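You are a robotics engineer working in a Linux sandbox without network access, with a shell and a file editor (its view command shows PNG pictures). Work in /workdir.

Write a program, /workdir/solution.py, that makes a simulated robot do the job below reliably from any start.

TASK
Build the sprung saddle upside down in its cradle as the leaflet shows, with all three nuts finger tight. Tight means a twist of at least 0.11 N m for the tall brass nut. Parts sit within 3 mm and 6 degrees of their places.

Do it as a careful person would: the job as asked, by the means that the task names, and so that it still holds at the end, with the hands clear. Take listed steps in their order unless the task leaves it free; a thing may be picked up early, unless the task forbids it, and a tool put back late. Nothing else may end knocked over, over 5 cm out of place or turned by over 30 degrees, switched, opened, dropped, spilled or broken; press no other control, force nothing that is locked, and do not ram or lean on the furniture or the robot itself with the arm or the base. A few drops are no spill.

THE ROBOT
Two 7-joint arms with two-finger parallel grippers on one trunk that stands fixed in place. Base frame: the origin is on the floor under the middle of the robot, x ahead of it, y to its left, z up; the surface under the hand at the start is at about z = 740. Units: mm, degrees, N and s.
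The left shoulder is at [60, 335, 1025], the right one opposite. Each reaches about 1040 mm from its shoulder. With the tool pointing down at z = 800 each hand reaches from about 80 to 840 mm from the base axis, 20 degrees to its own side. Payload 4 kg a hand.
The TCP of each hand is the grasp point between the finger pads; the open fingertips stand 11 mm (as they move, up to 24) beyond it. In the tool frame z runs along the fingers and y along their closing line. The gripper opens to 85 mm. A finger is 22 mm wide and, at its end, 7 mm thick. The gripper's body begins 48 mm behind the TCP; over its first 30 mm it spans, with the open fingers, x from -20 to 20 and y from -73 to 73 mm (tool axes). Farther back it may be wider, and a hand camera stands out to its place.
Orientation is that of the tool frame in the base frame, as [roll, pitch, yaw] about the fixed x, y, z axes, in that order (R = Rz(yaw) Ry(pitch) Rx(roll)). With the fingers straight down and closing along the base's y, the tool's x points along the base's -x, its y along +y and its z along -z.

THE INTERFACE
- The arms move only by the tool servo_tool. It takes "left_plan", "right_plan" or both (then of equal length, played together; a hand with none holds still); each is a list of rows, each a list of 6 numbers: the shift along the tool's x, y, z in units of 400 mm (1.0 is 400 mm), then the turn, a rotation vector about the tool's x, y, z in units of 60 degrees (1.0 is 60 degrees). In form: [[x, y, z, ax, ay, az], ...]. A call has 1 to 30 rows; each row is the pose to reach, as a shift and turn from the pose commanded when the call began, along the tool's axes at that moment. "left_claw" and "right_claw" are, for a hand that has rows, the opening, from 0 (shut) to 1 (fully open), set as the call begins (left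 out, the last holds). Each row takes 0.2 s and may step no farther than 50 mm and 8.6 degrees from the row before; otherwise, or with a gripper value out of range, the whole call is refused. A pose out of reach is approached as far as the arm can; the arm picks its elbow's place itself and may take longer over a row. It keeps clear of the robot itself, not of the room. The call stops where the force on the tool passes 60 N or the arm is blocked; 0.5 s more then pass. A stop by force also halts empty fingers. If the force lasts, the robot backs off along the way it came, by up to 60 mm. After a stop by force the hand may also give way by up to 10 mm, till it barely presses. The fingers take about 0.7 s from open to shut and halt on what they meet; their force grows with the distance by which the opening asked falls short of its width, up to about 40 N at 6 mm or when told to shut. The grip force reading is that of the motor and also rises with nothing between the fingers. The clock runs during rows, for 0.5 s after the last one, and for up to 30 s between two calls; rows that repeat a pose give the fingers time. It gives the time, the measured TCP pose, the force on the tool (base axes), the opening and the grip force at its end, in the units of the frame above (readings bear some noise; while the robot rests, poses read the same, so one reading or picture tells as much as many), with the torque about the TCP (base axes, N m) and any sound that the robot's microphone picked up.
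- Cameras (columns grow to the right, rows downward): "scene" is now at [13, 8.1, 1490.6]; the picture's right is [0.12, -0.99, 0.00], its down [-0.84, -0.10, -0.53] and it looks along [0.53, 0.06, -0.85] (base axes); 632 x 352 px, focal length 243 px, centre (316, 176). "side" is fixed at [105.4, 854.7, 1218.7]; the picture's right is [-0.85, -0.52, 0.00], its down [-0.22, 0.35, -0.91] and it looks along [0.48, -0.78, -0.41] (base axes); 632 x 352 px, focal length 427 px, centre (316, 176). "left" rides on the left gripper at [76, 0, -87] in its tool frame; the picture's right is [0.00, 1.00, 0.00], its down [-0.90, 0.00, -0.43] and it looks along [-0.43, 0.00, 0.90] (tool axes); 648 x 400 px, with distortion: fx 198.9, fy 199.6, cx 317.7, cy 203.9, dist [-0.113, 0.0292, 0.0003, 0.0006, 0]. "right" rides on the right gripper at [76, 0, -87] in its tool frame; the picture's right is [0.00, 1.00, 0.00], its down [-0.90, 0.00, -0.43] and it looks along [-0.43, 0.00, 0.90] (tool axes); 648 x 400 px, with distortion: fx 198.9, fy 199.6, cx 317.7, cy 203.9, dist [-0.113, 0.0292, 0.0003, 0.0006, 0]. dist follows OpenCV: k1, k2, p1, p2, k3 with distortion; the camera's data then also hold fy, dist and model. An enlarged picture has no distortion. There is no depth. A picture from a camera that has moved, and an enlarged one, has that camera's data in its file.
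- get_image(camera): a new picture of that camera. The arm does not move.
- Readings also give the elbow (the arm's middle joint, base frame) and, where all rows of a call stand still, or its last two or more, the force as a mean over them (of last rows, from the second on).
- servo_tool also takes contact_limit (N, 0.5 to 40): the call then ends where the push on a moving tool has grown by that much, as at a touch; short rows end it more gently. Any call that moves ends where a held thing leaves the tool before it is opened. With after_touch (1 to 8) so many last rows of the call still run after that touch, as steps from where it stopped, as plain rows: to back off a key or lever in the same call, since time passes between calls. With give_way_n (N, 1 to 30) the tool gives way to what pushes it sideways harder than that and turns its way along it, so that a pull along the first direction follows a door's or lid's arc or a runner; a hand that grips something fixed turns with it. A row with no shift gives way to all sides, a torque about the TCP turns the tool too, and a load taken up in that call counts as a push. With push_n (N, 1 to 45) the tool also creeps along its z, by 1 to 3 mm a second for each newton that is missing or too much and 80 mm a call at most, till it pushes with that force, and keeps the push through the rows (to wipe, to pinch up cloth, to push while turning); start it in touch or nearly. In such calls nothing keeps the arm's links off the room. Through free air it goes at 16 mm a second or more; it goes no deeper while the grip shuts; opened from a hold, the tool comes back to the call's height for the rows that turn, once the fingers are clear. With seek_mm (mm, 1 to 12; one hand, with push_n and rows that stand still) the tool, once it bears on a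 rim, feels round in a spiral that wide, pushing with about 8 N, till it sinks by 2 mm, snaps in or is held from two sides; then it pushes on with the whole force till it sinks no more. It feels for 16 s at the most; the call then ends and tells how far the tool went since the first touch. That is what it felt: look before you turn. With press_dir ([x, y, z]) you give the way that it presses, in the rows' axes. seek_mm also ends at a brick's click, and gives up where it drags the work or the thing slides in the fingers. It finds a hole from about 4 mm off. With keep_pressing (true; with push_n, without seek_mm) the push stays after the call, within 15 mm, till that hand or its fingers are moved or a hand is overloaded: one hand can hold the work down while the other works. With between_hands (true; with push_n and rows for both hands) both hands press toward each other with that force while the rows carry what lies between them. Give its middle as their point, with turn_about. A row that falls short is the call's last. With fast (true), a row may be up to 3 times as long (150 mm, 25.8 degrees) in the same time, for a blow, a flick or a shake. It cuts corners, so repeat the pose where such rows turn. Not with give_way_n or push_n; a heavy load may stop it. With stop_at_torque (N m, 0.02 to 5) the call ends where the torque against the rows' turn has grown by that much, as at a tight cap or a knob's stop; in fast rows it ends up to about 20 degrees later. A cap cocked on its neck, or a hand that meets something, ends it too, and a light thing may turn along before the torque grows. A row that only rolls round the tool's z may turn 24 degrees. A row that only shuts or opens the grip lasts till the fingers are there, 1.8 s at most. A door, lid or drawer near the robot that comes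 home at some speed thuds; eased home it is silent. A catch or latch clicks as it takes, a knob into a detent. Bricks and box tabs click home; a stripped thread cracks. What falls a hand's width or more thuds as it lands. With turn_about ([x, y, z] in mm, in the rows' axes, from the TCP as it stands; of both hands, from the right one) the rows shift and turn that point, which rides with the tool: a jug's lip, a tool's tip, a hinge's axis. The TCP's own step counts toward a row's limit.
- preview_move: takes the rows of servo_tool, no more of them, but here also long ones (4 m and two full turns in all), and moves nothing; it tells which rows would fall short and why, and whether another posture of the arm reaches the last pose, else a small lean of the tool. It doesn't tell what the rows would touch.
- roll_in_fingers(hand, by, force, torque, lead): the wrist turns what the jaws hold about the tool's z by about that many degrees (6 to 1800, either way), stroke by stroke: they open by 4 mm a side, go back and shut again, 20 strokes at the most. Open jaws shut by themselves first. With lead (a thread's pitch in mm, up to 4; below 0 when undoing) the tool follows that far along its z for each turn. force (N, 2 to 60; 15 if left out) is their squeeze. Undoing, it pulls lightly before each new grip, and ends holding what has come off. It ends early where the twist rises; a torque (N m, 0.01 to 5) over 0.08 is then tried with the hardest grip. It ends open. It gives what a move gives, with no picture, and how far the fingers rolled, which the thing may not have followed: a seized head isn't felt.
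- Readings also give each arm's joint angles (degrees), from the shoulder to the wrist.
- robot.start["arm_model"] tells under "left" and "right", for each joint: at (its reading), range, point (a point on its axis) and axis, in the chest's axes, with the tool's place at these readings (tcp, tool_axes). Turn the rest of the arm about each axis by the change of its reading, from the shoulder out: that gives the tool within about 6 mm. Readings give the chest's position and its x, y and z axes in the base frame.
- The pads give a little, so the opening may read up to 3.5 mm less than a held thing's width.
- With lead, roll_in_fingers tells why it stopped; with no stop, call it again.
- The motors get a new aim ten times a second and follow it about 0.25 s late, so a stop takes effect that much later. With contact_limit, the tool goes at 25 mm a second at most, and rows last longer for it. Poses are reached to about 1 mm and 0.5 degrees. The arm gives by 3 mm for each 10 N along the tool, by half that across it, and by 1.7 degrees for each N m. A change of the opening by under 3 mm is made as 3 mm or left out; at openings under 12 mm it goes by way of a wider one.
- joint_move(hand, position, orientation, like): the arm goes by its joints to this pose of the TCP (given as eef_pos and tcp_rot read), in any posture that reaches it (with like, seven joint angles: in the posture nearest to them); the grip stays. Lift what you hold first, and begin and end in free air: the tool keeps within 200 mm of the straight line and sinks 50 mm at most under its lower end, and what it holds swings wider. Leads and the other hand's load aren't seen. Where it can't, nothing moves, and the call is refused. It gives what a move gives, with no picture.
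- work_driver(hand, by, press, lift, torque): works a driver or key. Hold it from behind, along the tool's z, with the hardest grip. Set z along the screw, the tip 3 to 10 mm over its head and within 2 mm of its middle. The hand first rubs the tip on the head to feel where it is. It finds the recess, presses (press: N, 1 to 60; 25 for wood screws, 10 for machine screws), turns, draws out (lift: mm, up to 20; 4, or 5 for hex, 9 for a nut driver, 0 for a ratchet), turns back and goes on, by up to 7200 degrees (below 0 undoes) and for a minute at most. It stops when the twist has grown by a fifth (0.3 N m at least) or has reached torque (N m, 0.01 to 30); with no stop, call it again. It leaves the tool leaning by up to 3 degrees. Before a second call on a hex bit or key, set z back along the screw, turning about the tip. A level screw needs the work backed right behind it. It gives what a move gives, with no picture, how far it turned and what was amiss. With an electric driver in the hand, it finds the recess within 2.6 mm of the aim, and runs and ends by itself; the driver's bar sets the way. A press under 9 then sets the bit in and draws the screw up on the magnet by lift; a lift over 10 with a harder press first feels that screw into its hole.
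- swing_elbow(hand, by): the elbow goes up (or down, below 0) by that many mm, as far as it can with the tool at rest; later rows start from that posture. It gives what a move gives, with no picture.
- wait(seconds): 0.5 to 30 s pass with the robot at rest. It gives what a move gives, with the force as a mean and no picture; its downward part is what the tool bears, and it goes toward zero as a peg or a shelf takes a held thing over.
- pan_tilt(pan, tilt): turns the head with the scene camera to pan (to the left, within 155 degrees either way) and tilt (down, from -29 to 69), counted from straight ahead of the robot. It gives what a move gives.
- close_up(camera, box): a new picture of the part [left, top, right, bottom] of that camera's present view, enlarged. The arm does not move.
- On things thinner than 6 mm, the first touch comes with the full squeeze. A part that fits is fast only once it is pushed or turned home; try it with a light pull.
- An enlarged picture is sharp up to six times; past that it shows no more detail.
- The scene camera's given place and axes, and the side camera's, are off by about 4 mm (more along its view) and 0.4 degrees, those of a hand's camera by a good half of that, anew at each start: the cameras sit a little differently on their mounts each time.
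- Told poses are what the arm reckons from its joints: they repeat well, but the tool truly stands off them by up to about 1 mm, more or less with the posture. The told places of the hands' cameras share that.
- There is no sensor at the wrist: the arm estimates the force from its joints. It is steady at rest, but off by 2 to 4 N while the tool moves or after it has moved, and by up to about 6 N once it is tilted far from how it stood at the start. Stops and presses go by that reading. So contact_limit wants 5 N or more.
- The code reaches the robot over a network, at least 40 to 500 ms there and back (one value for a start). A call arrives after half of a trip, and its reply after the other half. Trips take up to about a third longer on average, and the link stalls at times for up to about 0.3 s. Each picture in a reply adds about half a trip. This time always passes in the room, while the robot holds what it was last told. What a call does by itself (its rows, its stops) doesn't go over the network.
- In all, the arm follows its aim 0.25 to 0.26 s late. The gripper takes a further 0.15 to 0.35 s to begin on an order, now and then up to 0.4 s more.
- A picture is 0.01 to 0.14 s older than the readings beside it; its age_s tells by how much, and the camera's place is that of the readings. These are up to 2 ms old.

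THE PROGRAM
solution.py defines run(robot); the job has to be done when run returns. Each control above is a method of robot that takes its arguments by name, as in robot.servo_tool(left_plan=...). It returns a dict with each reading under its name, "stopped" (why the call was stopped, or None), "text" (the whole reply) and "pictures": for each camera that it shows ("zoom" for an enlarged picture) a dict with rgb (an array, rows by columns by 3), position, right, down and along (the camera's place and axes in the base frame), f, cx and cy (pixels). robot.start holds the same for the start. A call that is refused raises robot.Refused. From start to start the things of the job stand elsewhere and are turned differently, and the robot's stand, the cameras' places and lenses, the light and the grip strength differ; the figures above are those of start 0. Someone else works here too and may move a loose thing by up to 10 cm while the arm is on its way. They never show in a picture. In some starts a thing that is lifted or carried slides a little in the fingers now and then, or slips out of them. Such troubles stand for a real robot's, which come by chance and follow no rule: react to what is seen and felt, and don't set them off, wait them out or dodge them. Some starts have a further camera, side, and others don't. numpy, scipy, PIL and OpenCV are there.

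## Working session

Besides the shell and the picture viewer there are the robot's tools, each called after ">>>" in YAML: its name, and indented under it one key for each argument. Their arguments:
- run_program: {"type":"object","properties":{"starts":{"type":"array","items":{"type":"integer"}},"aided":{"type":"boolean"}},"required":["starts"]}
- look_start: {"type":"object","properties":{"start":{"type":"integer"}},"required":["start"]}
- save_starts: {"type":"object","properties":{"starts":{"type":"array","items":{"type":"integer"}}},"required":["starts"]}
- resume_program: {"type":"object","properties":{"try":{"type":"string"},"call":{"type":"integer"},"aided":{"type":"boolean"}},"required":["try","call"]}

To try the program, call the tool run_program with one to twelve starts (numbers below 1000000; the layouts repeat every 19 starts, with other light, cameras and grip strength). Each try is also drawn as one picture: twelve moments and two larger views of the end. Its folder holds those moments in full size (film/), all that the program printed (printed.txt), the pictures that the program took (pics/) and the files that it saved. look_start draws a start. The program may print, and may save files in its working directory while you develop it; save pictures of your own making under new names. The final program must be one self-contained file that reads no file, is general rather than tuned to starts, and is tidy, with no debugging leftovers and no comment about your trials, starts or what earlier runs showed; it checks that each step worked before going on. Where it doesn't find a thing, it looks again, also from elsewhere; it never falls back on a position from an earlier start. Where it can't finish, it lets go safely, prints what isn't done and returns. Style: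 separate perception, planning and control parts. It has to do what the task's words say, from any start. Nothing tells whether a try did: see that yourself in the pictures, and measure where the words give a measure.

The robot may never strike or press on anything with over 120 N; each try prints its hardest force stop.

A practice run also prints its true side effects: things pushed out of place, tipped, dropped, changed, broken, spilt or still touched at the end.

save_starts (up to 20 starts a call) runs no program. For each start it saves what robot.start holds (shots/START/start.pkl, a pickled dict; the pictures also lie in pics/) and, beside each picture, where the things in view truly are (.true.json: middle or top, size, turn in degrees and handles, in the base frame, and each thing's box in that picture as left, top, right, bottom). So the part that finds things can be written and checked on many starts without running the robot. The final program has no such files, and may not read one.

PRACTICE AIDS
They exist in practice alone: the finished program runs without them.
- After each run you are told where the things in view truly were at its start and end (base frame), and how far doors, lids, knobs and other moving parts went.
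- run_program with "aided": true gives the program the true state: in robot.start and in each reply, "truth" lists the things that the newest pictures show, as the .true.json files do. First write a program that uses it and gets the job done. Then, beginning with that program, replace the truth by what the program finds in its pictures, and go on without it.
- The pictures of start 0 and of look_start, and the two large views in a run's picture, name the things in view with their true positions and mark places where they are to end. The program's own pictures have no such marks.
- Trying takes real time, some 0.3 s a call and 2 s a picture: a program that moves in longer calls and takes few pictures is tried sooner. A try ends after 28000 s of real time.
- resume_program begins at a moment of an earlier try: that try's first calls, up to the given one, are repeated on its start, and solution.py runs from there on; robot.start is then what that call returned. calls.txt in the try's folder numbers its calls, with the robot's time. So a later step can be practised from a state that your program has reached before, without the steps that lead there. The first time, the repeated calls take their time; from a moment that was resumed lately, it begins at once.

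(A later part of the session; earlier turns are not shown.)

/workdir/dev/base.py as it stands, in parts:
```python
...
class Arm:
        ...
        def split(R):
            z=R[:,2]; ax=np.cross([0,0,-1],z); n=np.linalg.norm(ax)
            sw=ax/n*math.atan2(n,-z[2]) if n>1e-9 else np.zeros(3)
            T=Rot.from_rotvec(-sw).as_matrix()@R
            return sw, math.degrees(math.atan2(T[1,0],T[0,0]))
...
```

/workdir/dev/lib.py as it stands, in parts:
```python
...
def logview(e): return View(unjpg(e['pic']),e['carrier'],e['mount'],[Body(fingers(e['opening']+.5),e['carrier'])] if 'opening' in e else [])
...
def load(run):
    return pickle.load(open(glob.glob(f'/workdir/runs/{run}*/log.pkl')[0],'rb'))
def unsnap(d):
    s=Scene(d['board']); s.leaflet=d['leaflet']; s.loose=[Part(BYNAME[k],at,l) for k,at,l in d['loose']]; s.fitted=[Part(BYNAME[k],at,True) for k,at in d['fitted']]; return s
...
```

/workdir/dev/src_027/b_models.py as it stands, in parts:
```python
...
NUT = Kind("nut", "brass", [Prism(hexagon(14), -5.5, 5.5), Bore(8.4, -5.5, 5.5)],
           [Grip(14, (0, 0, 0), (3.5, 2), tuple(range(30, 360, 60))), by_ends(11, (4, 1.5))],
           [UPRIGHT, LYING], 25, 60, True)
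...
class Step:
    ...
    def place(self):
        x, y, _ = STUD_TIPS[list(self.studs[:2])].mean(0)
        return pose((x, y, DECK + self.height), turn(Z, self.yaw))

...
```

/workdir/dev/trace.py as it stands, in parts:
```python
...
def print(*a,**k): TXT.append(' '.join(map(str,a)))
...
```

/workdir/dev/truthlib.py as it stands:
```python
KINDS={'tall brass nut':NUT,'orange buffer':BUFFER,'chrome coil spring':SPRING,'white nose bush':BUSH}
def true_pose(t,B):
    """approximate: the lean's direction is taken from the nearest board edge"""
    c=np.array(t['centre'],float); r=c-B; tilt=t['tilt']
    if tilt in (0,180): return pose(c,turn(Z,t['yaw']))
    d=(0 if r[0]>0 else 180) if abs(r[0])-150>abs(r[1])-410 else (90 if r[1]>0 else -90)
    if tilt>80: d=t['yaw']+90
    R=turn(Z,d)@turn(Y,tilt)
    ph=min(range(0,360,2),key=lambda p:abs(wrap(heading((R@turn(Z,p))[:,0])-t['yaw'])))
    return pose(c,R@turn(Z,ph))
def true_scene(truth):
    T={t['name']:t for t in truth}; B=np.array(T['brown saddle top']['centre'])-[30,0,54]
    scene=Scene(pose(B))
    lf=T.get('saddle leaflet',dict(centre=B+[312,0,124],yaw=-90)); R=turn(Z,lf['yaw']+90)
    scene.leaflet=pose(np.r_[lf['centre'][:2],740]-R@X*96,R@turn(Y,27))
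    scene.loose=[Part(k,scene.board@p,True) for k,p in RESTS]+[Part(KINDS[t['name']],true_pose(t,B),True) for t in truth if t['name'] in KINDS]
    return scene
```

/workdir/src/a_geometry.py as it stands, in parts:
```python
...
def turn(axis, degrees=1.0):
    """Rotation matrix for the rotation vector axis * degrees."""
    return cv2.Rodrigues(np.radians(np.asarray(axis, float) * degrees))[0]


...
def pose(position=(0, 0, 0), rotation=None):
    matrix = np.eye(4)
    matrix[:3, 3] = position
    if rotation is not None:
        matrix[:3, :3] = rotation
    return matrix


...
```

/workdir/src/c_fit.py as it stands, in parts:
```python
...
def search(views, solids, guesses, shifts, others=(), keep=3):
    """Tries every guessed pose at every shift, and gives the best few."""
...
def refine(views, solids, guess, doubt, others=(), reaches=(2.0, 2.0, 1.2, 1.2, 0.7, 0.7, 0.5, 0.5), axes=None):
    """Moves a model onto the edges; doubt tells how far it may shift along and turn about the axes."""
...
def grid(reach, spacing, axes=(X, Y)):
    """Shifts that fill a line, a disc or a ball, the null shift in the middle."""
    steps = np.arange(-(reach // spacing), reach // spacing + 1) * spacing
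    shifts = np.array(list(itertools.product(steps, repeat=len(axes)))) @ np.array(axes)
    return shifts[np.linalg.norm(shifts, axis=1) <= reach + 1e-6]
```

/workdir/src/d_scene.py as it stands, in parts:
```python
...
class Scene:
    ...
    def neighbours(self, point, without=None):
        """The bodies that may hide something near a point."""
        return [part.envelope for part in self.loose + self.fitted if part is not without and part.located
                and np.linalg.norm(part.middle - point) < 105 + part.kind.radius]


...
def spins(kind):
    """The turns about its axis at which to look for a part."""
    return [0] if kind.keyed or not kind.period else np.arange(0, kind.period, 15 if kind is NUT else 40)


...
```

View /workdir/runs/028_start320/film.png

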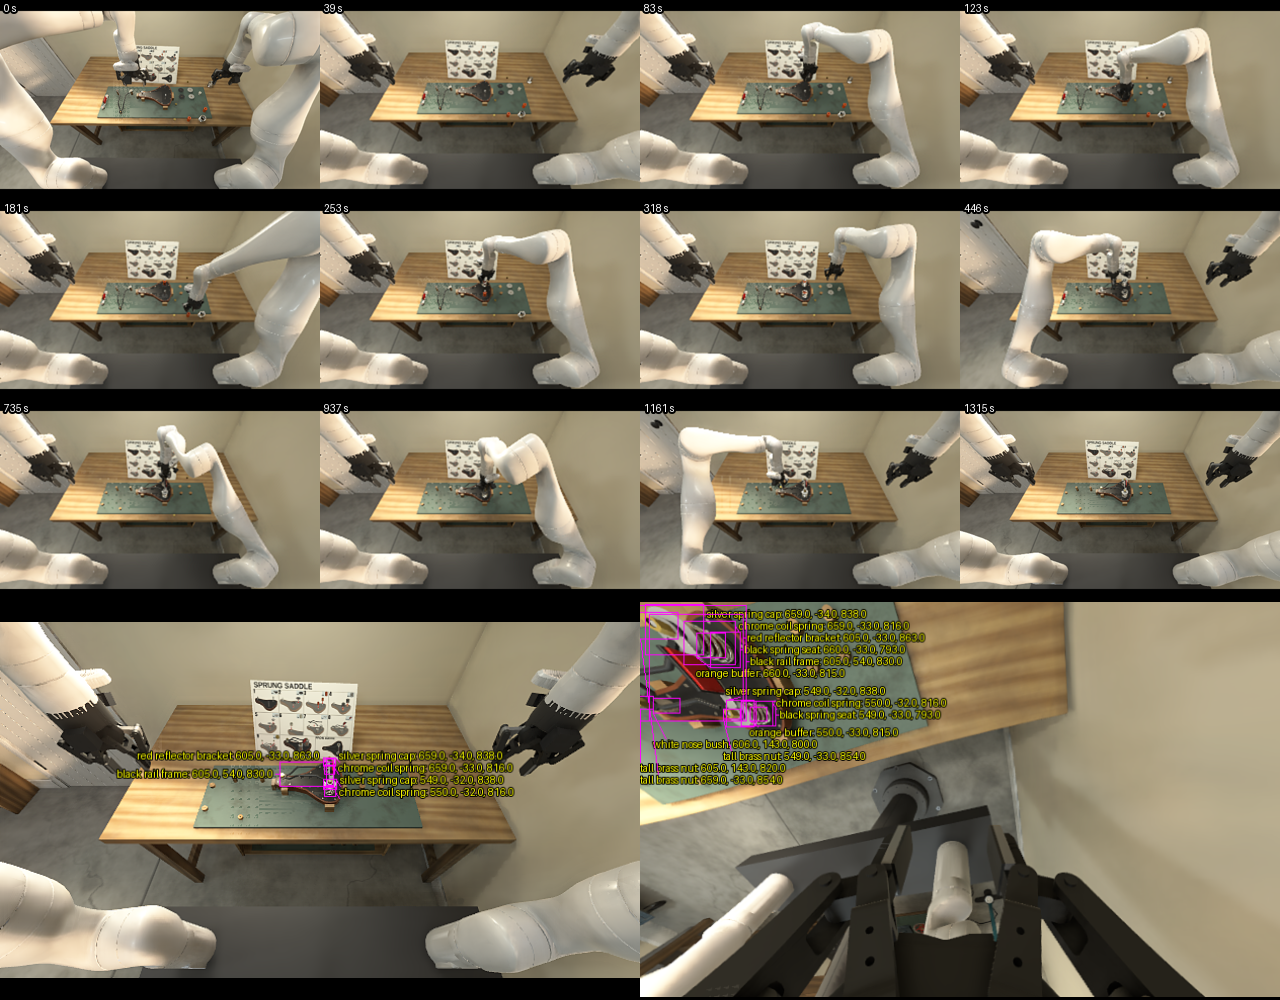

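```bash
cd /workdir/runs/028_start320; sed -n 408,445p calls.txt | tr '\n' ';'; echo; ls pics | grep png | tail -32 | tr '\n' ' '
```

```text
408 813.8 s servo_tool;409 816.2 s servo_tool;410 864.6 s roll_in_fingers;411 864.6 s close_up;412 865.8 s servo_tool;413 937.4 s roll_in_fingers;414 937.4 s close_up;415 938.6 s servo_tool;416 970.0 s roll_in_fingers;417 970.1 s close_up;418 971.2 s servo_tool;419 1005.9 s roll_in_fingers;420 1006.0 s close_up;421 1007.5 s servo_tool;422 1008.8 s servo_tool;423 1009.9 s wait;424 1011.3 s servo_tool;425 1014.9 s servo_tool;426 1014.9 s close_up;427 1018.6 s servo_tool;428 1018.7 s close_up;429 1020.5 s servo_tool;430 1020.6 s close_up;431 1022.1 s servo_tool;432 1023.9 s servo_tool;433 1035.6 s roll_in_fingers;434 1035.7 s close_up;435 1036.8 s servo_tool;436 1048.0 s roll_in_fingers;437 1048.0 s close_up;438 1049.6 s servo_tool;439 1051.0 s servo_tool;440 1051.0 s close_up;441 1058.8 s servo_tool;442 1058.9 s close_up;443 1060.5 s servo_tool;444 1062.3 s servo_tool;445 1063.9 s servo_tool;
431_zoom.png 438_zoom.png 440_zoom.png 442_zoom.png 447_zoom.png 451_zoom.png 452_zoom.png 459_zoom.png 463_zoom.png 466_zoom.png 470_zoom.png 476_zoom.png 478_zoom.png 480_zoom.png 484_zoom.png 487_zoom.png 490_zoom.png 492_zoom.png 498_zoom.png 502_zoom.png 509_zoom.png 511_zoom.png 514_zoom.png 519_zoom.png 522_zoom.png 523_zoom.png 529_zoom.png 533_zoom.png 536_zoom.png 539_zoom.png 543_zoom.png 546_zoom.png 
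```

```bash
cd /workdir/runs/028_start320; ls pics | grep png | tail -44 | head -16 | tr '\n' ' '; python3 - <<'E'
import glob,cv2,numpy as np,json
F=sorted(glob.glob('pics/*.png'))
sel=F[-24:-13]
print([f[5:8] for f in sel])
ims=[cv2.putText(cv2.resize(cv2.imread(f),(400,247)),f[5:8],(4,16),0,.55,(0,255,255),1) for f in sel]
while len(ims)%3: ims.append(ims[0]*0)
cv2.imwrite('/workdir/dev/m1.png',np.vstack([np.hstack(ims[i:i+3]) for i in range(0,len(ims),3)]))
E
```

```text
385_zoom.png 391_zoom.png 394_zoom.png 395_zoom.png 403_zoom.png 407_zoom.png 410_zoom.png 414_zoom.png 417_zoom.png 420_zoom.png 422_zoom.png 428_zoom.png 431_zoom.png 438_zoom.png 440_zoom.png 442_zoom.png ['463', '466', '470', '476', '478', '480', '484', '487', '490', '492', '498']
```

View /workdir/dev/m1.png

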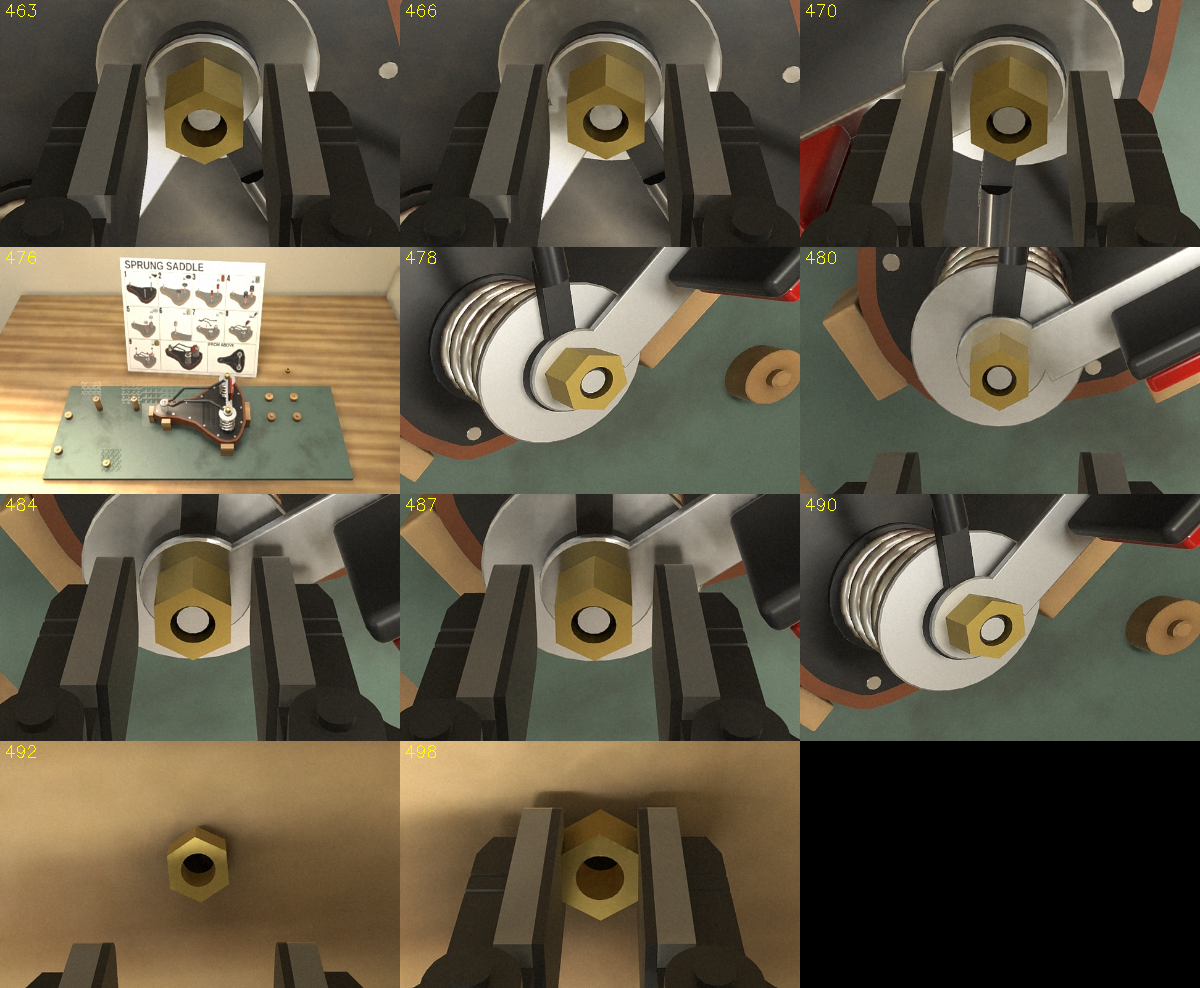

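```bash
cd /workdir/dev; cat > t33.py <<'E'
exec(open('lib.py').read())
import re
R=[]
for f in sorted(glob.glob('/workdir/runs/02[2-7]_*/trace.txt')):
    L=open(f).read().split('\n')
    for a,b in zip(L,L[1:]):
        m=re.search(r'fitted nut ([\d.]+) \[(.*?)\] \| true \[(.*?)\].*# (\d+)',b)
        if m and 'roll_in' in a and np.linalg.norm(list(map(float,m[3].split()))[:2])<4: R.append((float(m[1]),f.split('/')[-2],int(m[4])))
R.sort(); print(len(R),[r[0] for r in R[:25]])
for s,run,i in R[:12]:
    e=load(run)[i]; v=logview(e); sc=unsnap(e['scene']); place=e['guess']; o=sc.neighbours(place[:3,3]); out=[]
    for play in (0.7,1.4,2.1):
        guesses=[place@pose(rotation=turn(Z,sp)) for sp in spins(NUT)]
        shifts=np.array([a+Z*z for a in grid(play,0.7) for z in np.arange(-2,11,0.7)])
        r=search([v],NUT.solids,guesses,shifts,o)[0]
        f=refine([v],NUT.solids,r.at,(0.1,0.1,2,.3,.3,8),o,reaches=(1.2,1,.8,.8,.6))
        out.append((round(f.score,2),(f.at-place)[:3,3].round(1).tolist()))
    t=min([t for t in e['truth'] if 'nut' in t['name']],key=lambda t:np.linalg.norm(t['centre']-place[:3,3]))
    print(run,i,s,out,'true',(t['centre']-place[:3,3]).round(1))
E
python3 t33.py
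```

```text
487 [0.21, 0.5, 0.52, 0.53, 0.53, 0.55, 0.56, 0.56, 0.56, 0.57, 0.57, 0.57, 0.57, 0.58, 0.59, 0.59, 0.6, 0.6, 0.61, 0.61, 0.61, 0.61, 0.61, 0.61, 0.61]
023_start203 175 0.21 [(0.19, [-0.7, 0.0, -0.6]), (0.19, [-0.7, 0.0, -0.6]), (0.19, [-0.7, 0.0, -0.6])] true [-0.2  0.4 -0.2]
024_start208 182 0.5 [(0.5, [0.7, 0.0, -0.4]), (0.5, [0.7, 0.0, -0.4]), (0.69, [-1.4, 0.6, 2.7])] true [-0.7  0.6  1.5]
026_start223 272 0.52 [(0.51, [0.7, -0.0, 2.5]), (0.7, [-0.7, -0.7, 4.7]), (0.7, [-0.7, -0.7, 4.7])] true [-0.8 -1.4  4.8]
024_start208 183 0.53 [(0.52, [0.7, -0.0, -1.1]), (0.52, [0.7, -0.0, -1.1]), (0.67, [-1.4, 0.6, 2.0])] true [0.3 0.6 0.5]
027_start231 131 0.53 [(0.52, [0.6, -0.0, 2.9]), (0.74, [-0.7, -0.7, 5.0]), (0.74, [-0.7, -0.7, 5.0])] true [-0.4 -1.   4.9]
026_start224 154 0.55 [(0.55, [0.6, -0.0, 2.5]), (0.55, [0.6, -0.0, 2.5]), (0.55, [0.6, -0.0, 2.5])] true [ 0.1 -0.5  5.1]
023_start203 163 0.56 [(0.56, [0.6, -0.0, 1.9]), (0.8, [-0.7, -0.7, 4.1]), (0.8, [-0.7, -0.7, 4.1])] true [-1.1  0.   4.7]
024_start212 142 0.56 [(0.56, [0.6, -0.0, 1.9]), (0.56, [0.6, -0.0, 1.9]), (0.69, [-1.4, -0.4, -1.1])] true [-0.3  0.1  0.1]
027_start232 125 0.56 [(0.56, [0.7, -0.0, -0.4]), (0.75, [-0.7, -0.8, 1.6]), (0.82, [-1.4, -1.3, 2.8])] true [-1.6 -0.5  2.1]
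023_start200 138 0.57 [(0.56, [-0.7, 0.0, -0.8]), (0.74, [0.7, 0.8, 1.4]), (0.74, [0.7, 0.8, 1.4])] true [-0.1  0.4 -0.4]
025_start217 152 0.57 [(0.56, [-0.5, 0.0, -0.3]), (0.66, [-0.5, 0.8, 0.6]), (0.72, [-0.6, 1.4, 1.5])] true [0.4 0.  0.5]
025_start217 153 0.57 [(0.55, [-0.5, 0.0, -0.4]), (0.64, [-0.4, 0.7, 0.5]), (0.69, [-0.4, 1.4, 1.4])] true [0.4 0.  0.5]
```

>>> run_program:
  starts: [399,400,401,402,403,404,405,406,407,408]

```text
start 399: the program ran to its end; ended at 1358 s after 450 calls; force stops 0; side effects: none; picture: runs/029_start399/film.png
truly, at the start (base frame, mm): black spring seat middle [625.0, -115.0, 765.0], turned -90.0 degrees; orange buffer middle [388.0, 57.0, 767.0], turned -4.0 degrees; chrome coil spring middle [362.0, -105.0, 769.0], turned 72.0 degrees; silver spring cap middle [625.0, -190.0, 764.0], turned -90.0 degrees; black spring seat middle [555.0, -115.0, 765.0], turned -90.0 degrees; orange buffer middle [400.0, -167.0, 767.0], turned 150.0 degrees; chrome coil spring middle [443.0, -380.0, 763.0], turned 80.0 degrees; silver spring cap middle [555.0, -190.0, 764.0], turned -90.0 degrees; white nose bush middle [640.0, -364.0, 751.0], turned -25.0 degrees; black rail frame middle [500.0, 340.0, 780.0], turned 0.0 degrees; red reflector bracket middle [505.0, 480.0, 778.0], turned -90.0 degrees; tall brass nut middle [649.0, -298.0, 754.0], turned 105.0 degrees; tall brass nut middle [496.0, -86.0, 754.0], turned -149.0 degrees; tall brass nut middle [484.0, -235.0, 754.0], turned -132.0 degrees; brown saddle top middle [555.0, 95.0, 803.0], turned -90.0 degrees; saddle job board middle [525.0, 95.0, 768.0], turned -90.0 degrees
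truly, at the end (base frame, mm): black spring seat middle [500.0, 18.0, 793.0], turned -90.0 degrees; orange buffer middle [499.0, 17.0, 815.0], turned -18.0 degrees; chrome coil spring middle [499.0, 18.0, 816.0], turned 111.0 degrees; silver spring cap middle [500.0, 18.0, 838.0], turned -75.0 degrees; black spring seat middle [610.0, 17.0, 793.0], turned -105.0 degrees; orange buffer middle [610.0, 18.0, 815.0], turned -180.0 degrees; chrome coil spring middle [609.0, 18.0, 816.0], turned 120.0 degrees; silver spring cap middle [610.0, 18.0, 838.0], turned -75.0 degrees; white nose bush middle [555.0, 193.0, 800.0], turned 36.0 degrees; black rail frame middle [555.0, 105.0, 830.0], turned -90.0 degrees; red reflector bracket middle [555.0, 18.0, 863.0], turned -90.0 degrees; tall brass nut middle [500.0, 17.0, 854.0], turned 94.0 degrees; tall brass nut middle [610.0, 17.0, 854.0], turned -158.0 degrees; tall brass nut middle [555.0, 193.0, 820.0], turned -118.0 degrees
buffer on the near rear stud: the fingers did not close on the buffer
The saddle is built and its three nuts are tight.

start 400: the program ran to its end; ended at 1333 s after 535 calls; force stops 0; side effects: none; picture: runs/029_start400/film.png
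truly, at the start (base frame, mm): black spring seat middle [525.0, -115.0, 765.0], turned -90.0 degrees; orange buffer middle [243.0, -257.0, 758.0], turned -93.0 degrees; chrome coil spring middle [280.0, -71.0, 772.0], turned -10.0 degrees; silver spring cap middle [525.0, -190.0, 764.0], turned -90.0 degrees; black spring seat middle [455.0, -115.0, 765.0], turned -90.0 degrees; orange buffer middle [425.0, -359.0, 758.0], turned -2.0 degrees; chrome coil spring middle [320.0, -268.0, 772.0], turned -146.0 degrees; silver spring cap middle [455.0, -190.0, 764.0], turned -90.0 degrees; white nose bush middle [563.0, -314.0, 760.0], turned 60.0 degrees; black rail frame middle [400.0, 340.0, 780.0], turned 0.0 degrees; red reflector bracket middle [405.0, 480.0, 778.0], turned -90.0 degrees; tall brass nut middle [584.0, -192.0, 749.0], turned -143.0 degrees; tall brass nut middle [628.0, -141.0, 745.0], turned 44.0 degrees; tall brass nut middle [460.0, -256.0, 754.0], turned 59.0 degrees; brown saddle top middle [455.0, 95.0, 803.0], turned -90.0 degrees; saddle job board middle [425.0, 95.0, 768.0], turned -90.0 degrees
truly, at the end (base frame, mm): black spring seat middle [400.0, 17.0, 793.0], turned -91.0 degrees; orange buffer middle [509.0, 17.0, 815.0], turned -122.0 degrees; chrome coil spring middle [400.0, 18.0, 816.0], turned -6.0 degrees; silver spring cap middle [399.0, 17.0, 838.0], turned -60.0 degrees; black spring seat middle [509.0, 17.0, 793.0], turned -91.0 degrees; orange buffer middle [400.0, 17.0, 815.0], turned -141.0 degrees; chrome coil spring middle [509.0, 17.0, 816.0], turned -111.0 degrees; silver spring cap middle [510.0, 17.0, 838.0], turned -75.0 degrees; white nose bush middle [455.0, 193.0, 800.0], turned 120.0 degrees; black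 rail frame middle [455.0, 105.0, 830.0], turned -90.0 degrees; red reflector bracket middle [455.0, 17.0, 863.0], turned -90.0 degrees; tall brass nut middle [455.0, 193.0, 820.0], turned -59.0 degrees; tall brass nut middle [400.0, 17.0, 854.0], turned -28.0 degrees; tall brass nut middle [510.0, 17.0, 854.0], turned 36.0 degrees
buffer on the near rear stud: the right arm stopped: stopped in row 9 (right hand): the held thing left the tool; the commanded pose is now the measured one
coil spring on the near rear stud: the coil spring does not come up with the hand
nut on the nose stud: the right arm stopped: stopped in row 18 (right hand): the held thing left the tool; the commanded pose is now the measured one
The saddle is built and its three nuts are tight.

start 401: the program ran to its end; ended at 1378 s after 478 calls; force stops 0; side effects: none; picture: runs/029_start401/film.png
truly, at the start (base frame, mm): black spring seat middle [525.0, -165.0, 765.0], turned -90.0 degrees; orange buffer middle [249.0, -48.0, 751.0], turned -95.0 degrees; chrome coil spring middle [393.0, -162.0, 772.0], turned -76.0 degrees; silver spring cap middle [525.0, -240.0, 764.0], turned -90.0 degrees; black spring seat middle [455.0, -165.0, 765.0], turned -90.0 degrees; orange buffer middle [251.0, 157.0, 758.0], turned 117.0 degrees; chrome coil spring middle [468.0, -383.0, 768.0], turned 1.0 degrees; silver spring cap middle [455.0, -240.0, 764.0], turned -90.0 degrees; white nose bush middle [455.0, -329.0, 760.0], turned 161.0 degrees; black rail frame middle [400.0, 290.0, 780.0], turned 0.0 degrees; red reflector bracket middle [405.0, 430.0, 778.0], turned -90.0 degrees; tall brass nut middle [251.0, -356.0, 745.0], turned 74.0 degrees; tall brass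 nut middle [698.0, -283.0, 745.0], turned 24.0 degrees; tall brass nut middle [311.0, -118.0, 754.0], turned 145.0 degrees; brown saddle top middle [455.0, 45.0, 803.0], turned -90.0 degrees; saddle job board middle [425.0, 45.0, 768.0], turned -90.0 degrees
truly, at the end (base frame, mm): black spring seat middle [401.0, -33.0, 793.0], turned -90.0 degrees; orange buffer middle [401.0, -34.0, 815.0], turned 45.0 degrees; chrome coil spring middle [511.0, -32.0, 816.0], turned -75.0 degrees; silver spring cap middle [401.0, -33.0, 838.0], turned -60.0 degrees; black spring seat middle [510.0, -33.0, 793.0], turned -30.0 degrees; orange buffer middle [511.0, -33.0, 815.0], turned 72.0 degrees; chrome coil spring middle [401.0, -33.0, 816.0], turned 130.0 degrees; silver spring cap middle [511.0, -33.0, 838.0], turned -75.0 degrees; white nose bush middle [455.0, 143.0, 800.0], turned -139.0 degrees; black rail frame middle [456.0, 55.0, 830.0], turned -90.0 degrees; red reflector bracket middle [456.0, -33.0, 863.0], turned -89.0 degrees; tall brass nut middle [455.0, 143.0, 820.0], turned 122.0 degrees; tall brass nut middle [401.0, -33.0, 854.0], turned 92.0 degrees; tall brass nut middle [511.0, -33.0, 854.0], turned 92.0 degrees
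The saddle is built and its three nuts are tight.

start 402: the program ran to its end; ended at 1274 s after 479 calls; force stops 0; side effects: none; picture: runs/029_start402/film.png
truly, at the start (base frame, mm): black spring seat middle [575.0, -115.0, 765.0], turned -90.0 degrees; orange buffer middle [673.0, -171.0, 758.0], turned -73.0 degrees; chrome coil spring middle [477.0, -271.0, 772.0], turned 174.0 degrees; silver spring cap middle [575.0, -190.0, 764.0], turned -90.0 degrees; black spring seat middle [505.0, -115.0, 765.0], turned -90.0 degrees; orange buffer middle [368.0, 216.0, 767.0], turned 50.0 degrees; chrome coil spring middle [623.0, -256.0, 772.0], turned -97.0 degrees; silver spring cap middle [505.0, -190.0, 764.0], turned -90.0 degrees; white nose bush middle [296.0, -94.0, 751.0], turned 144.0 degrees; black rail frame middle [450.0, 340.0, 780.0], turned 0.0 degrees; red reflector bracket middle [455.0, 480.0, 778.0], turned -90.0 degrees; tall brass nut middle [316.0, -284.0, 749.0], turned 166.0 degrees; tall brass nut middle [622.0, -89.0, 754.0], turned 68.0 degrees; tall brass nut middle [289.0, -251.0, 745.0], turned 86.0 degrees; brown saddle top middle [505.0, 95.0, 803.0], turned -90.0 degrees; saddle job board middle [475.0, 95.0, 768.0], turned -90.0 degrees
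truly, at the end (base frame, mm): black spring seat middle [449.0, 18.0, 793.0], turned -91.0 degrees; orange buffer middle [449.0, 18.0, 815.0], turned -29.0 degrees; chrome coil spring middle [559.0, 17.0, 816.0], turned -163.0 degrees; silver spring cap middle [449.0, 18.0, 838.0], turned -60.0 degrees; black spring seat middle [559.0, 17.0, 793.0], turned -106.0 degrees; orange buffer middle [559.0, 16.0, 815.0], turned 75.0 degrees; chrome coil spring middle [449.0, 18.0, 816.0], turned -58.0 degrees; silver spring cap middle [559.0, 17.0, 838.0], turned -76.0 degrees; white nose bush middle [505.0, 193.0, 800.0], turned 174.0 degrees; black rail frame middle [505.0, 104.0, 830.0], turned -90.0 degrees; red reflector bracket middle [505.0, 17.0, 863.0], turned -90.0 degrees; tall brass nut middle [449.0, 17.0, 854.0], turned 89.0 degrees; tall brass nut middle [559.0, 17.0, 854.0], turned 15.0 degrees; tall brass nut middle [505.0, 193.0, 820.0], turned 60.0 degrees
buffer on the far rear stud: the buffer is no longer where it was
The saddle is built and its three nuts are tight.

start 403: the program ran to its end; ended at 1393 s after 461 calls; force stops 0; side effects: none; picture: runs/029_start403/film.png
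truly, at the start (base frame, mm): black spring seat middle [575.0, -115.0, 765.0], turned -90.0 degrees; orange buffer middle [619.0, -247.0, 767.0], turned -140.0 degrees; chrome coil spring middle [357.0, -66.0, 772.0], turned 51.0 degrees; silver spring cap middle [575.0, -190.0, 764.0], turned -90.0 degrees; black spring seat middle [505.0, -115.0, 765.0], turned -90.0 degrees; orange buffer middle [413.0, -127.0, 767.0], turned 45.0 degrees; chrome coil spring middle [439.0, -351.0, 763.0], turned 21.0 degrees; silver spring cap middle [505.0, -190.0, 764.0], turned -90.0 degrees; white nose bush middle [357.0, -6.0, 760.0], turned -129.0 degrees; black rail frame middle [450.0, 340.0, 780.0], turned 0.0 degrees; red reflector bracket middle [455.0, 480.0, 778.0], turned -90.0 degrees; tall brass nut middle [427.0, -216.0, 754.0], turned -144.0 degrees; tall brass nut middle [368.0, -152.0, 754.0], turned -99.0 degrees; brown saddle top middle [505.0, 95.0, 803.0], turned -90.0 degrees; saddle job board middle [475.0, 95.0, 768.0], turned -90.0 degrees; saddle leaflet middle [793.0, 131.0, 873.0], turned -106.0 degrees
truly, at the end (base frame, mm): black spring seat middle [450.0, 17.0, 793.0], turned -90.0 degrees; orange buffer middle [560.0, 17.0, 815.0], turned -125.0 degrees; chrome coil spring middle [560.0, 17.0, 816.0], turned 46.0 degrees; silver spring cap middle [450.0, 18.0, 838.0], turned 0.0 degrees; black spring seat middle [559.0, 17.0, 793.0], turned -106.0 degrees; orange buffer middle [451.0, 17.0, 815.0], turned 45.0 degrees; chrome coil spring middle [450.0, 18.0, 816.0], turned 66.0 degrees; silver spring cap middle [560.0, 18.0, 838.0], turned -75.0 degrees; white nose bush middle [504.0, 193.0, 800.0], turned -129.0 degrees; black rail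 frame middle [506.0, 105.0, 830.0], turned -90.0 degrees; red reflector bracket middle [506.0, 17.0, 863.0], turned -90.0 degrees; tall brass nut middle [505.0, 193.0, 820.0], turned -178.0 degrees; tall brass nut middle [450.0, 17.0, 854.0], turned -147.0 degrees; tall brass nut middle [560.0, 17.0, 854.0], turned -139.0 degrees
spring cap on the near rear stud: the right arm stopped: stopped in row 7 (right hand): the held thing left the tool; the commanded pose is now the measured one
The saddle is built and its three nuts are tight.

start 404: the program ran to its end; ended at 1340 s after 473 calls; force stops 0; side effects: none; picture: runs/029_start404/film.png
truly, at the start (base frame, mm): black spring seat middle [525.0, -265.0, 765.0], turned -90.0 degrees; orange buffer middle [348.0, -497.0, 751.0], turned 168.0 degrees; chrome coil spring middle [352.0, -340.0, 772.0], turned -56.0 degrees; silver spring cap middle [525.0, -340.0, 764.0], turned -90.0 degrees; black spring seat middle [455.0, -265.0, 765.0], turned -90.0 degrees; orange buffer middle [277.0, -236.0, 767.0], turned 16.0 degrees; chrome coil spring middle [588.0, -431.0, 769.0], turned 42.0 degrees; silver spring cap middle [455.0, -340.0, 764.0], turned -90.0 degrees; white nose bush middle [495.0, -553.0, 751.0], turned -87.0 degrees; black rail frame middle [400.0, 190.0, 780.0], turned 0.0 degrees; red reflector bracket middle [405.0, 330.0, 778.0], turned -90.0 degrees; tall brass nut middle [402.0, -498.0, 745.0], turned 10.0 degrees; tall brass nut middle [288.0, -166.0, 754.0], turned -165.0 degrees; tall brass nut middle [446.0, -433.0, 754.0], turned -128.0 degrees; saddle leaflet middle [746.0, -82.0, 873.0], turned -86.0 degrees; brown saddle top middle [455.0, -55.0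, 803.0], turned -90.0 degrees
truly, at the end (base frame, mm): black spring seat middle [400.0, -133.0, 793.0], turned -105.0 degrees; orange buffer middle [400.0, -132.0, 815.0], turned -45.0 degrees; chrome coil spring middle [510.0, -132.0, 816.0], turned -21.0 degrees; silver spring cap middle [400.0, -133.0, 838.0], turned -60.0 degrees; black spring seat middle [510.0, -133.0, 793.0], turned -105.0 degrees; orange buffer middle [510.0, -132.0, 815.0], turned 16.0 degrees; chrome coil spring middle [400.0, -133.0, 816.0], turned 86.0 degrees; silver spring cap middle [511.0, -132.0, 838.0], turned -75.0 degrees; white nose bush middle [456.0, 44.0, 800.0], turned -12.0 degrees; black rail frame middle [455.0, -44.0, 830.0], turned -90.0 degrees; red reflector bracket middle [456.0, -133.0, 863.0], turned -90.0 degrees; tall brass nut middle [455.0, 43.0, 820.0], turned 123.0 degrees; tall brass nut middle [400.0, -133.0, 854.0], turned 144.0 degrees; tall brass nut middle [510.0, -133.0, 854.0], turned -103.0 degrees
buffer on the near rear stud: the buffer is no longer where it was
The saddle is built and its three nuts are tight.

start 405: the program ran to its end; ended at 1445 s after 540 calls; force stops 0; side effects: none; picture: runs/029_start405/film.png
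truly, at the start (base frame, mm): black spring seat middle [575.0, -215.0, 765.0], turned -90.0 degrees; orange buffer middle [529.0, -472.0, 758.0], turned -173.0 degrees; chrome coil spring middle [645.0, -388.0, 768.0], turned -165.0 degrees; silver spring cap middle [575.0, -290.0, 764.0], turned -90.0 degrees; black spring seat middle [505.0, -215.0, 765.0], turned -90.0 degrees; orange buffer middle [373.0, 13.0, 767.0], turned -163.0 degrees; chrome coil spring middle [320.0, -406.0, 769.0], turned -82.0 degrees; silver spring cap middle [505.0, -290.0, 764.0], turned -90.0 degrees; white nose bush middle [422.0, -467.0, 751.0], turned -131.0 degrees; black rail frame middle [450.0, 240.0, 780.0], turned 0.0 degrees; red reflector bracket middle [455.0, 380.0, 778.0], turned -90.0 degrees; tall brass nut middle [307.0, -191.0, 747.0], turned -86.0 degrees; tall brass nut middle [352.0, -323.0, 754.0], turned 45.0 degrees; tall brass nut middle [426.0, -177.0, 754.0], turned 96.0 degrees; brown saddle top middle [505.0, -5.0, 803.0], turned -90.0 degrees; saddle job board middle [475.0, -5.0, 768.0], turned -90.0 degrees
truly, at the end (base frame, mm): black spring seat middle [450.0, -82.0, 793.0], turned -108.0 degrees; orange buffer middle [450.0, -82.0, 815.0], turned -131.0 degrees; chrome coil spring middle [449.0, -83.0, 816.0], turned -126.0 degrees; silver spring cap middle [450.0, -83.0, 838.0], turned -60.0 degrees; black spring seat middle [559.0, -83.0, 793.0], turned -106.0 degrees; orange buffer middle [560.0, -83.0, 815.0], turned -178.0 degrees; chrome coil spring middle [560.0, -83.0, 816.0], turned -76.0 degrees; silver spring cap middle [560.0, -82.0, 838.0], turned -60.0 degrees; white nose bush middle [506.0, 93.0, 800.0], turned -72.0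 degrees; black rail frame middle [506.0, 6.0, 830.0], turned -90.0 degrees; red reflector bracket middle [505.0, -83.0, 863.0], turned -90.0 degrees; tall brass nut middle [505.0, 93.0, 820.0], turned 106.0 degrees; tall brass nut middle [560.0, -83.0, 854.0], turned 23.0 degrees; tall brass nut middle [450.0, -83.0, 854.0], turned 147.0 degrees
coil spring on the near rear stud: the right arm stopped: stopped in row 6 (right hand): the held thing left the tool; the commanded pose is now the measured one
coil spring on the near rear stud: the coil spring is no longer where it was
The saddle is built and its three nuts are tight.

start 406: the program ran to its end; ended at 1328 s after 512 calls; force stops 0; side effects: none; picture: runs/029_start406/film.png
truly, at the start (base frame, mm): black spring seat middle [575.0, -165.0, 765.0], turned -90.0 degrees; orange buffer middle [300.0, 77.0, 751.0], turned -95.0 degrees; chrome coil spring middle [311.0, -81.0, 769.0], turned -144.0 degrees; silver spring cap middle [575.0, -240.0, 764.0], turned -90.0 degrees; black spring seat middle [505.0, -165.0, 765.0], turned -90.0 degrees; orange buffer middle [416.0, -352.0, 767.0], turned -85.0 degrees; chrome coil spring middle [555.0, -303.0, 772.0], turned -100.0 degrees; silver spring cap middle [505.0, -240.0, 764.0], turned -90.0 degrees; white nose bush middle [662.0, -401.0, 751.0], turned -172.0 degrees; black rail frame middle [450.0, 290.0, 780.0], turned 0.0 degrees; red reflector bracket middle [455.0, 430.0, 778.0], turned -90.0 degrees; tall brass nut middle [615.0, -310.0, 754.0], turned 160.0 degrees; tall brass nut middle [297.0, -188.0, 745.0], turned 53.0 degrees; tall brass nut middle [433.0, -423.0, 745.0], turned -137.0 degrees; brown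 saddle top middle [505.0, 45.0, 803.0], turned -90.0 degrees; saddle job board middle [475.0, 45.0, 768.0], turned -90.0 degrees
truly, at the end (base frame, mm): black spring seat middle [449.0, -33.0, 793.0], turned -90.0 degrees; orange buffer middle [450.0, -32.0, 815.0], turned 109.0 degrees; chrome coil spring middle [449.0, -32.0, 816.0], turned -104.0 degrees; silver spring cap middle [450.0, -33.0, 838.0], turned -75.0 degrees; black spring seat middle [559.0, -32.0, 793.0], turned -106.0 degrees; orange buffer middle [559.0, -33.0, 815.0], turned -46.0 degrees; chrome coil spring middle [559.0, -32.0, 816.0], turned -105.0 degrees; silver spring cap middle [560.0, -32.0, 838.0], turned -75.0 degrees; white nose bush middle [505.0, 143.0, 800.0], turned 53.0 degrees; black rail frame middle [505.0, 56.0, 830.0], turned -90.0 degrees; red reflector bracket middle [505.0, -33.0, 863.0], turned -90.0 degrees; tall brass nut middle [560.0, -33.0, 854.0], turned 133.0 degrees; tall brass nut middle [505.0, 143.0, 820.0], turned 60.0 degrees; tall brass nut middle [450.0, -33.0, 854.0], turned -144.0 degrees
buffer on the near rear stud: the right arm stopped: stopped in row 18 (right hand): the held thing left the tool; the commanded pose is now the measured one
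nose bush on the nose stud: the right arm stopped: stopped in row 10 (right hand): the held thing left the tool; the commanded pose is now the measured one
nose bush on the nose stud: the right arm stopped: stopped in row 11 (right hand): the held thing left the tool; the commanded pose is now the measured one
The saddle is built and its three nuts are tight.

start 407: the program ran to its end; ended at 1262 s after 422 calls; force stops 0; side effects: none; picture: runs/029_start407/film.png
truly, at the start (base frame, mm): black spring seat middle [525.0, -65.0, 765.0], turned -90.0 degrees; orange buffer middle [305.0, -155.0, 767.0], turned -157.0 degrees; chrome coil spring middle [669.0, -218.0, 763.0], turned -175.0 degrees; silver spring cap middle [525.0, -140.0, 764.0], turned -90.0 degrees; black spring seat middle [455.0, -65.0, 765.0], turned -90.0 degrees; orange buffer middle [416.0, -330.0, 758.0], turned -81.0 degrees; chrome coil spring middle [303.0, 146.0, 772.0], turned -2.0 degrees; silver spring cap middle [455.0, -140.0, 764.0], turned -90.0 degrees; white nose bush middle [696.0, -154.0, 751.0], turned 147.0 degrees; black rail frame middle [400.0, 390.0, 780.0], turned 0.0 degrees; red reflector bracket middle [405.0, 530.0, 778.0], turned -90.0 degrees; tall brass nut middle [471.0, -319.0, 745.0], turned 147.0 degrees; tall brass nut middle [371.0, -193.0, 754.0], turned -79.0 degrees; tall brass nut middle [286.0, -20.0, 754.0], turned 138.0 degrees; brown saddle top middle [455.0, 145.0, 803.0], turned -90.0 degrees; saddle job board middle [425.0, 145.0, 768.0], turned -90.0 degrees
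truly, at the end (base frame, mm): black spring seat middle [400.0, 68.0, 793.0], turned -76.0 degrees; orange buffer middle [510.0, 68.0, 815.0], turned -142.0 degrees; chrome coil spring middle [399.0, 67.0, 816.0], turned -131.0 degrees; silver spring cap middle [400.0, 68.0, 838.0], turned -60.0 degrees; black spring seat middle [510.0, 67.0, 793.0], turned -90.0 degrees; orange buffer middle [400.0, 67.0, 815.0], turned -36.0 degrees; chrome coil spring middle [511.0, 68.0, 816.0], turned 2.0 degrees; silver spring cap middle [510.0, 67.0, 838.0], turned -75.0 degrees; white nose bush middle [455.0, 243.0, 800.0], turned -138.0 degrees; black rail frame middle [455.0, 156.0, 830.0], turned -90.0 degrees; red reflector bracket middle [455.0, 68.0, 863.0], turned -90.0 degrees; tall brass nut middle [455.0, 243.0, 820.0], turned -177.0 degrees; tall brass nut middle [510.0, 67.0, 854.0], turned -82.0 degrees; tall brass nut middle [400.0, 67.0, 854.0], turned 90.0 degrees
The saddle is built and its three nuts are tight.

start 408: the program ran to its end; ended at 1434 s after 469 calls; force stops 0; side effects: none; picture: runs/029_start408/film.png
truly, at the start (base frame, mm): black spring seat middle [475.0, -265.0, 765.0], turned -90.0 degrees; orange buffer middle [267.0, -116.0, 767.0], turned 109.0 degrees; chrome coil spring middle [238.0, -196.0, 772.0], turned 113.0 degrees; silver spring cap middle [475.0, -340.0, 764.0], turned -90.0 degrees; black spring seat middle [405.0, -265.0, 765.0], turned -90.0 degrees; orange buffer middle [579.0, -363.0, 758.0], turned -13.0 degrees; chrome coil spring middle [326.0, -230.0, 772.0], turned -77.0 degrees; silver spring cap middle [405.0, -340.0, 764.0], turned -90.0 degrees; white nose bush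 middle [385.0, -445.0, 760.0], turned 91.0 degrees; black rail frame middle [350.0, 190.0, 780.0], turned 0.0 degrees; red reflector bracket middle [355.0, 330.0, 778.0], turned -90.0 degrees; tall brass nut middle [268.0, -479.0, 747.0], turned 0.0 degrees; tall brass nut middle [653.0, -408.0, 745.0], turned 76.0 degrees; tall brass nut middle [235.0, -404.0, 754.0], turned -34.0 degrees; saddle leaflet middle [679.0, -88.0, 873.0], turned -90.0 degrees; brown saddle top middle [405.0, -55.0, 803.0], turned -90.0 degrees
truly, at the end (base frame, mm): black spring seat middle [349.0, -133.0, 793.0], turned -105.0 degrees; orange buffer middle [460.0, -134.0, 815.0], turned -11.0 degrees; chrome coil spring middle [348.0, -133.0, 816.0], turned 89.0 degrees; silver spring cap middle [349.0, -133.0, 838.0], turned -60.0 degrees; black spring seat middle [459.0, -133.0, 793.0], turned -30.0 degrees; orange buffer middle [350.0, -133.0, 815.0], turned -59.0 degrees; chrome coil spring middle [459.0, -133.0, 816.0], turned -63.0 degrees; silver spring cap middle [459.0, -133.0, 838.0], turned -60.0 degrees; white nose bush middle [405.0, 43.0, 800.0], turned 150.0 degrees; black rail frame middle [405.0, -45.0, 830.0], turned -90.0 degrees; red reflector bracket middle [405.0, -133.0, 863.0], turned -90.0 degrees; tall brass nut middle [405.0, 43.0, 820.0], turned -88.0 degrees; tall brass nut middle [459.0, -134.0, 854.0], turned 79.0 degrees; tall brass nut middle [349.0, -133.0, 854.0], turned -34.0 degrees
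The saddle is built and its three nuts are tight.
```

```bash
cd /workdir; cmp solution.py runs/029_start408/solution.py && cmp solution.py runs/028_start313/solution.py && echo same file; grep -n "open(\|pickle\|truth\|imread\|imwrite\|np.load" solution.py; grep -n "print(" solution.py; for p in "left the tool" "does not come up" "did not close" "no longer where" "does not get tight" "three nuts are tight" "Not done\|Giving up"; do echo "$p: $(cat runs/02[89]_start*/printed.txt | grep -c "$p") in $(grep -l "$p" runs/02[89]_start*/printed.txt | wc -l) tries"; done; ls runs/029_start406/pics | grep png | tail -3; python3 - <<'E'
import glob,cv2,numpy as np
ims=[]
for d in sorted(glob.glob('/workdir/runs/02[89]_start*')):
    f=sorted(glob.glob(d+'/pics/*.png'),key=lambda f:int(f.split('/')[-1].split('_')[0]))[-1]
    ims.append(cv2.putText(cv2.resize(cv2.imread(f),(256,158)),d[-3:],(4,16),0,.55,(0,255,255),1))
cv2.imwrite('/workdir/dev/m1.png',np.vstack([np.hstack(ims[i:i+5]) for i in range(0,20,5)]))
E
```

```text
same file
2239:                print(f"{step}: {hitch}")
2330:        print(f"Giving up: {trouble}")
2333:    print("Not done: " + "; ".join(map(str, todo)) if todo else "The saddle is built and its three nuts are tight.")
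left the tool: 7 in 4 tries
does not come up: 2 in 2 tries
did not close: 4 in 4 tries
no longer where: 4 in 4 tries
does not get tight: 1 in 1 tries
three nuts are tight: 20 in 20 tries
Not done\|Giving up: 0 in 0 tries
558_zoom.png
562_zoom.png
567_zoom.png
```

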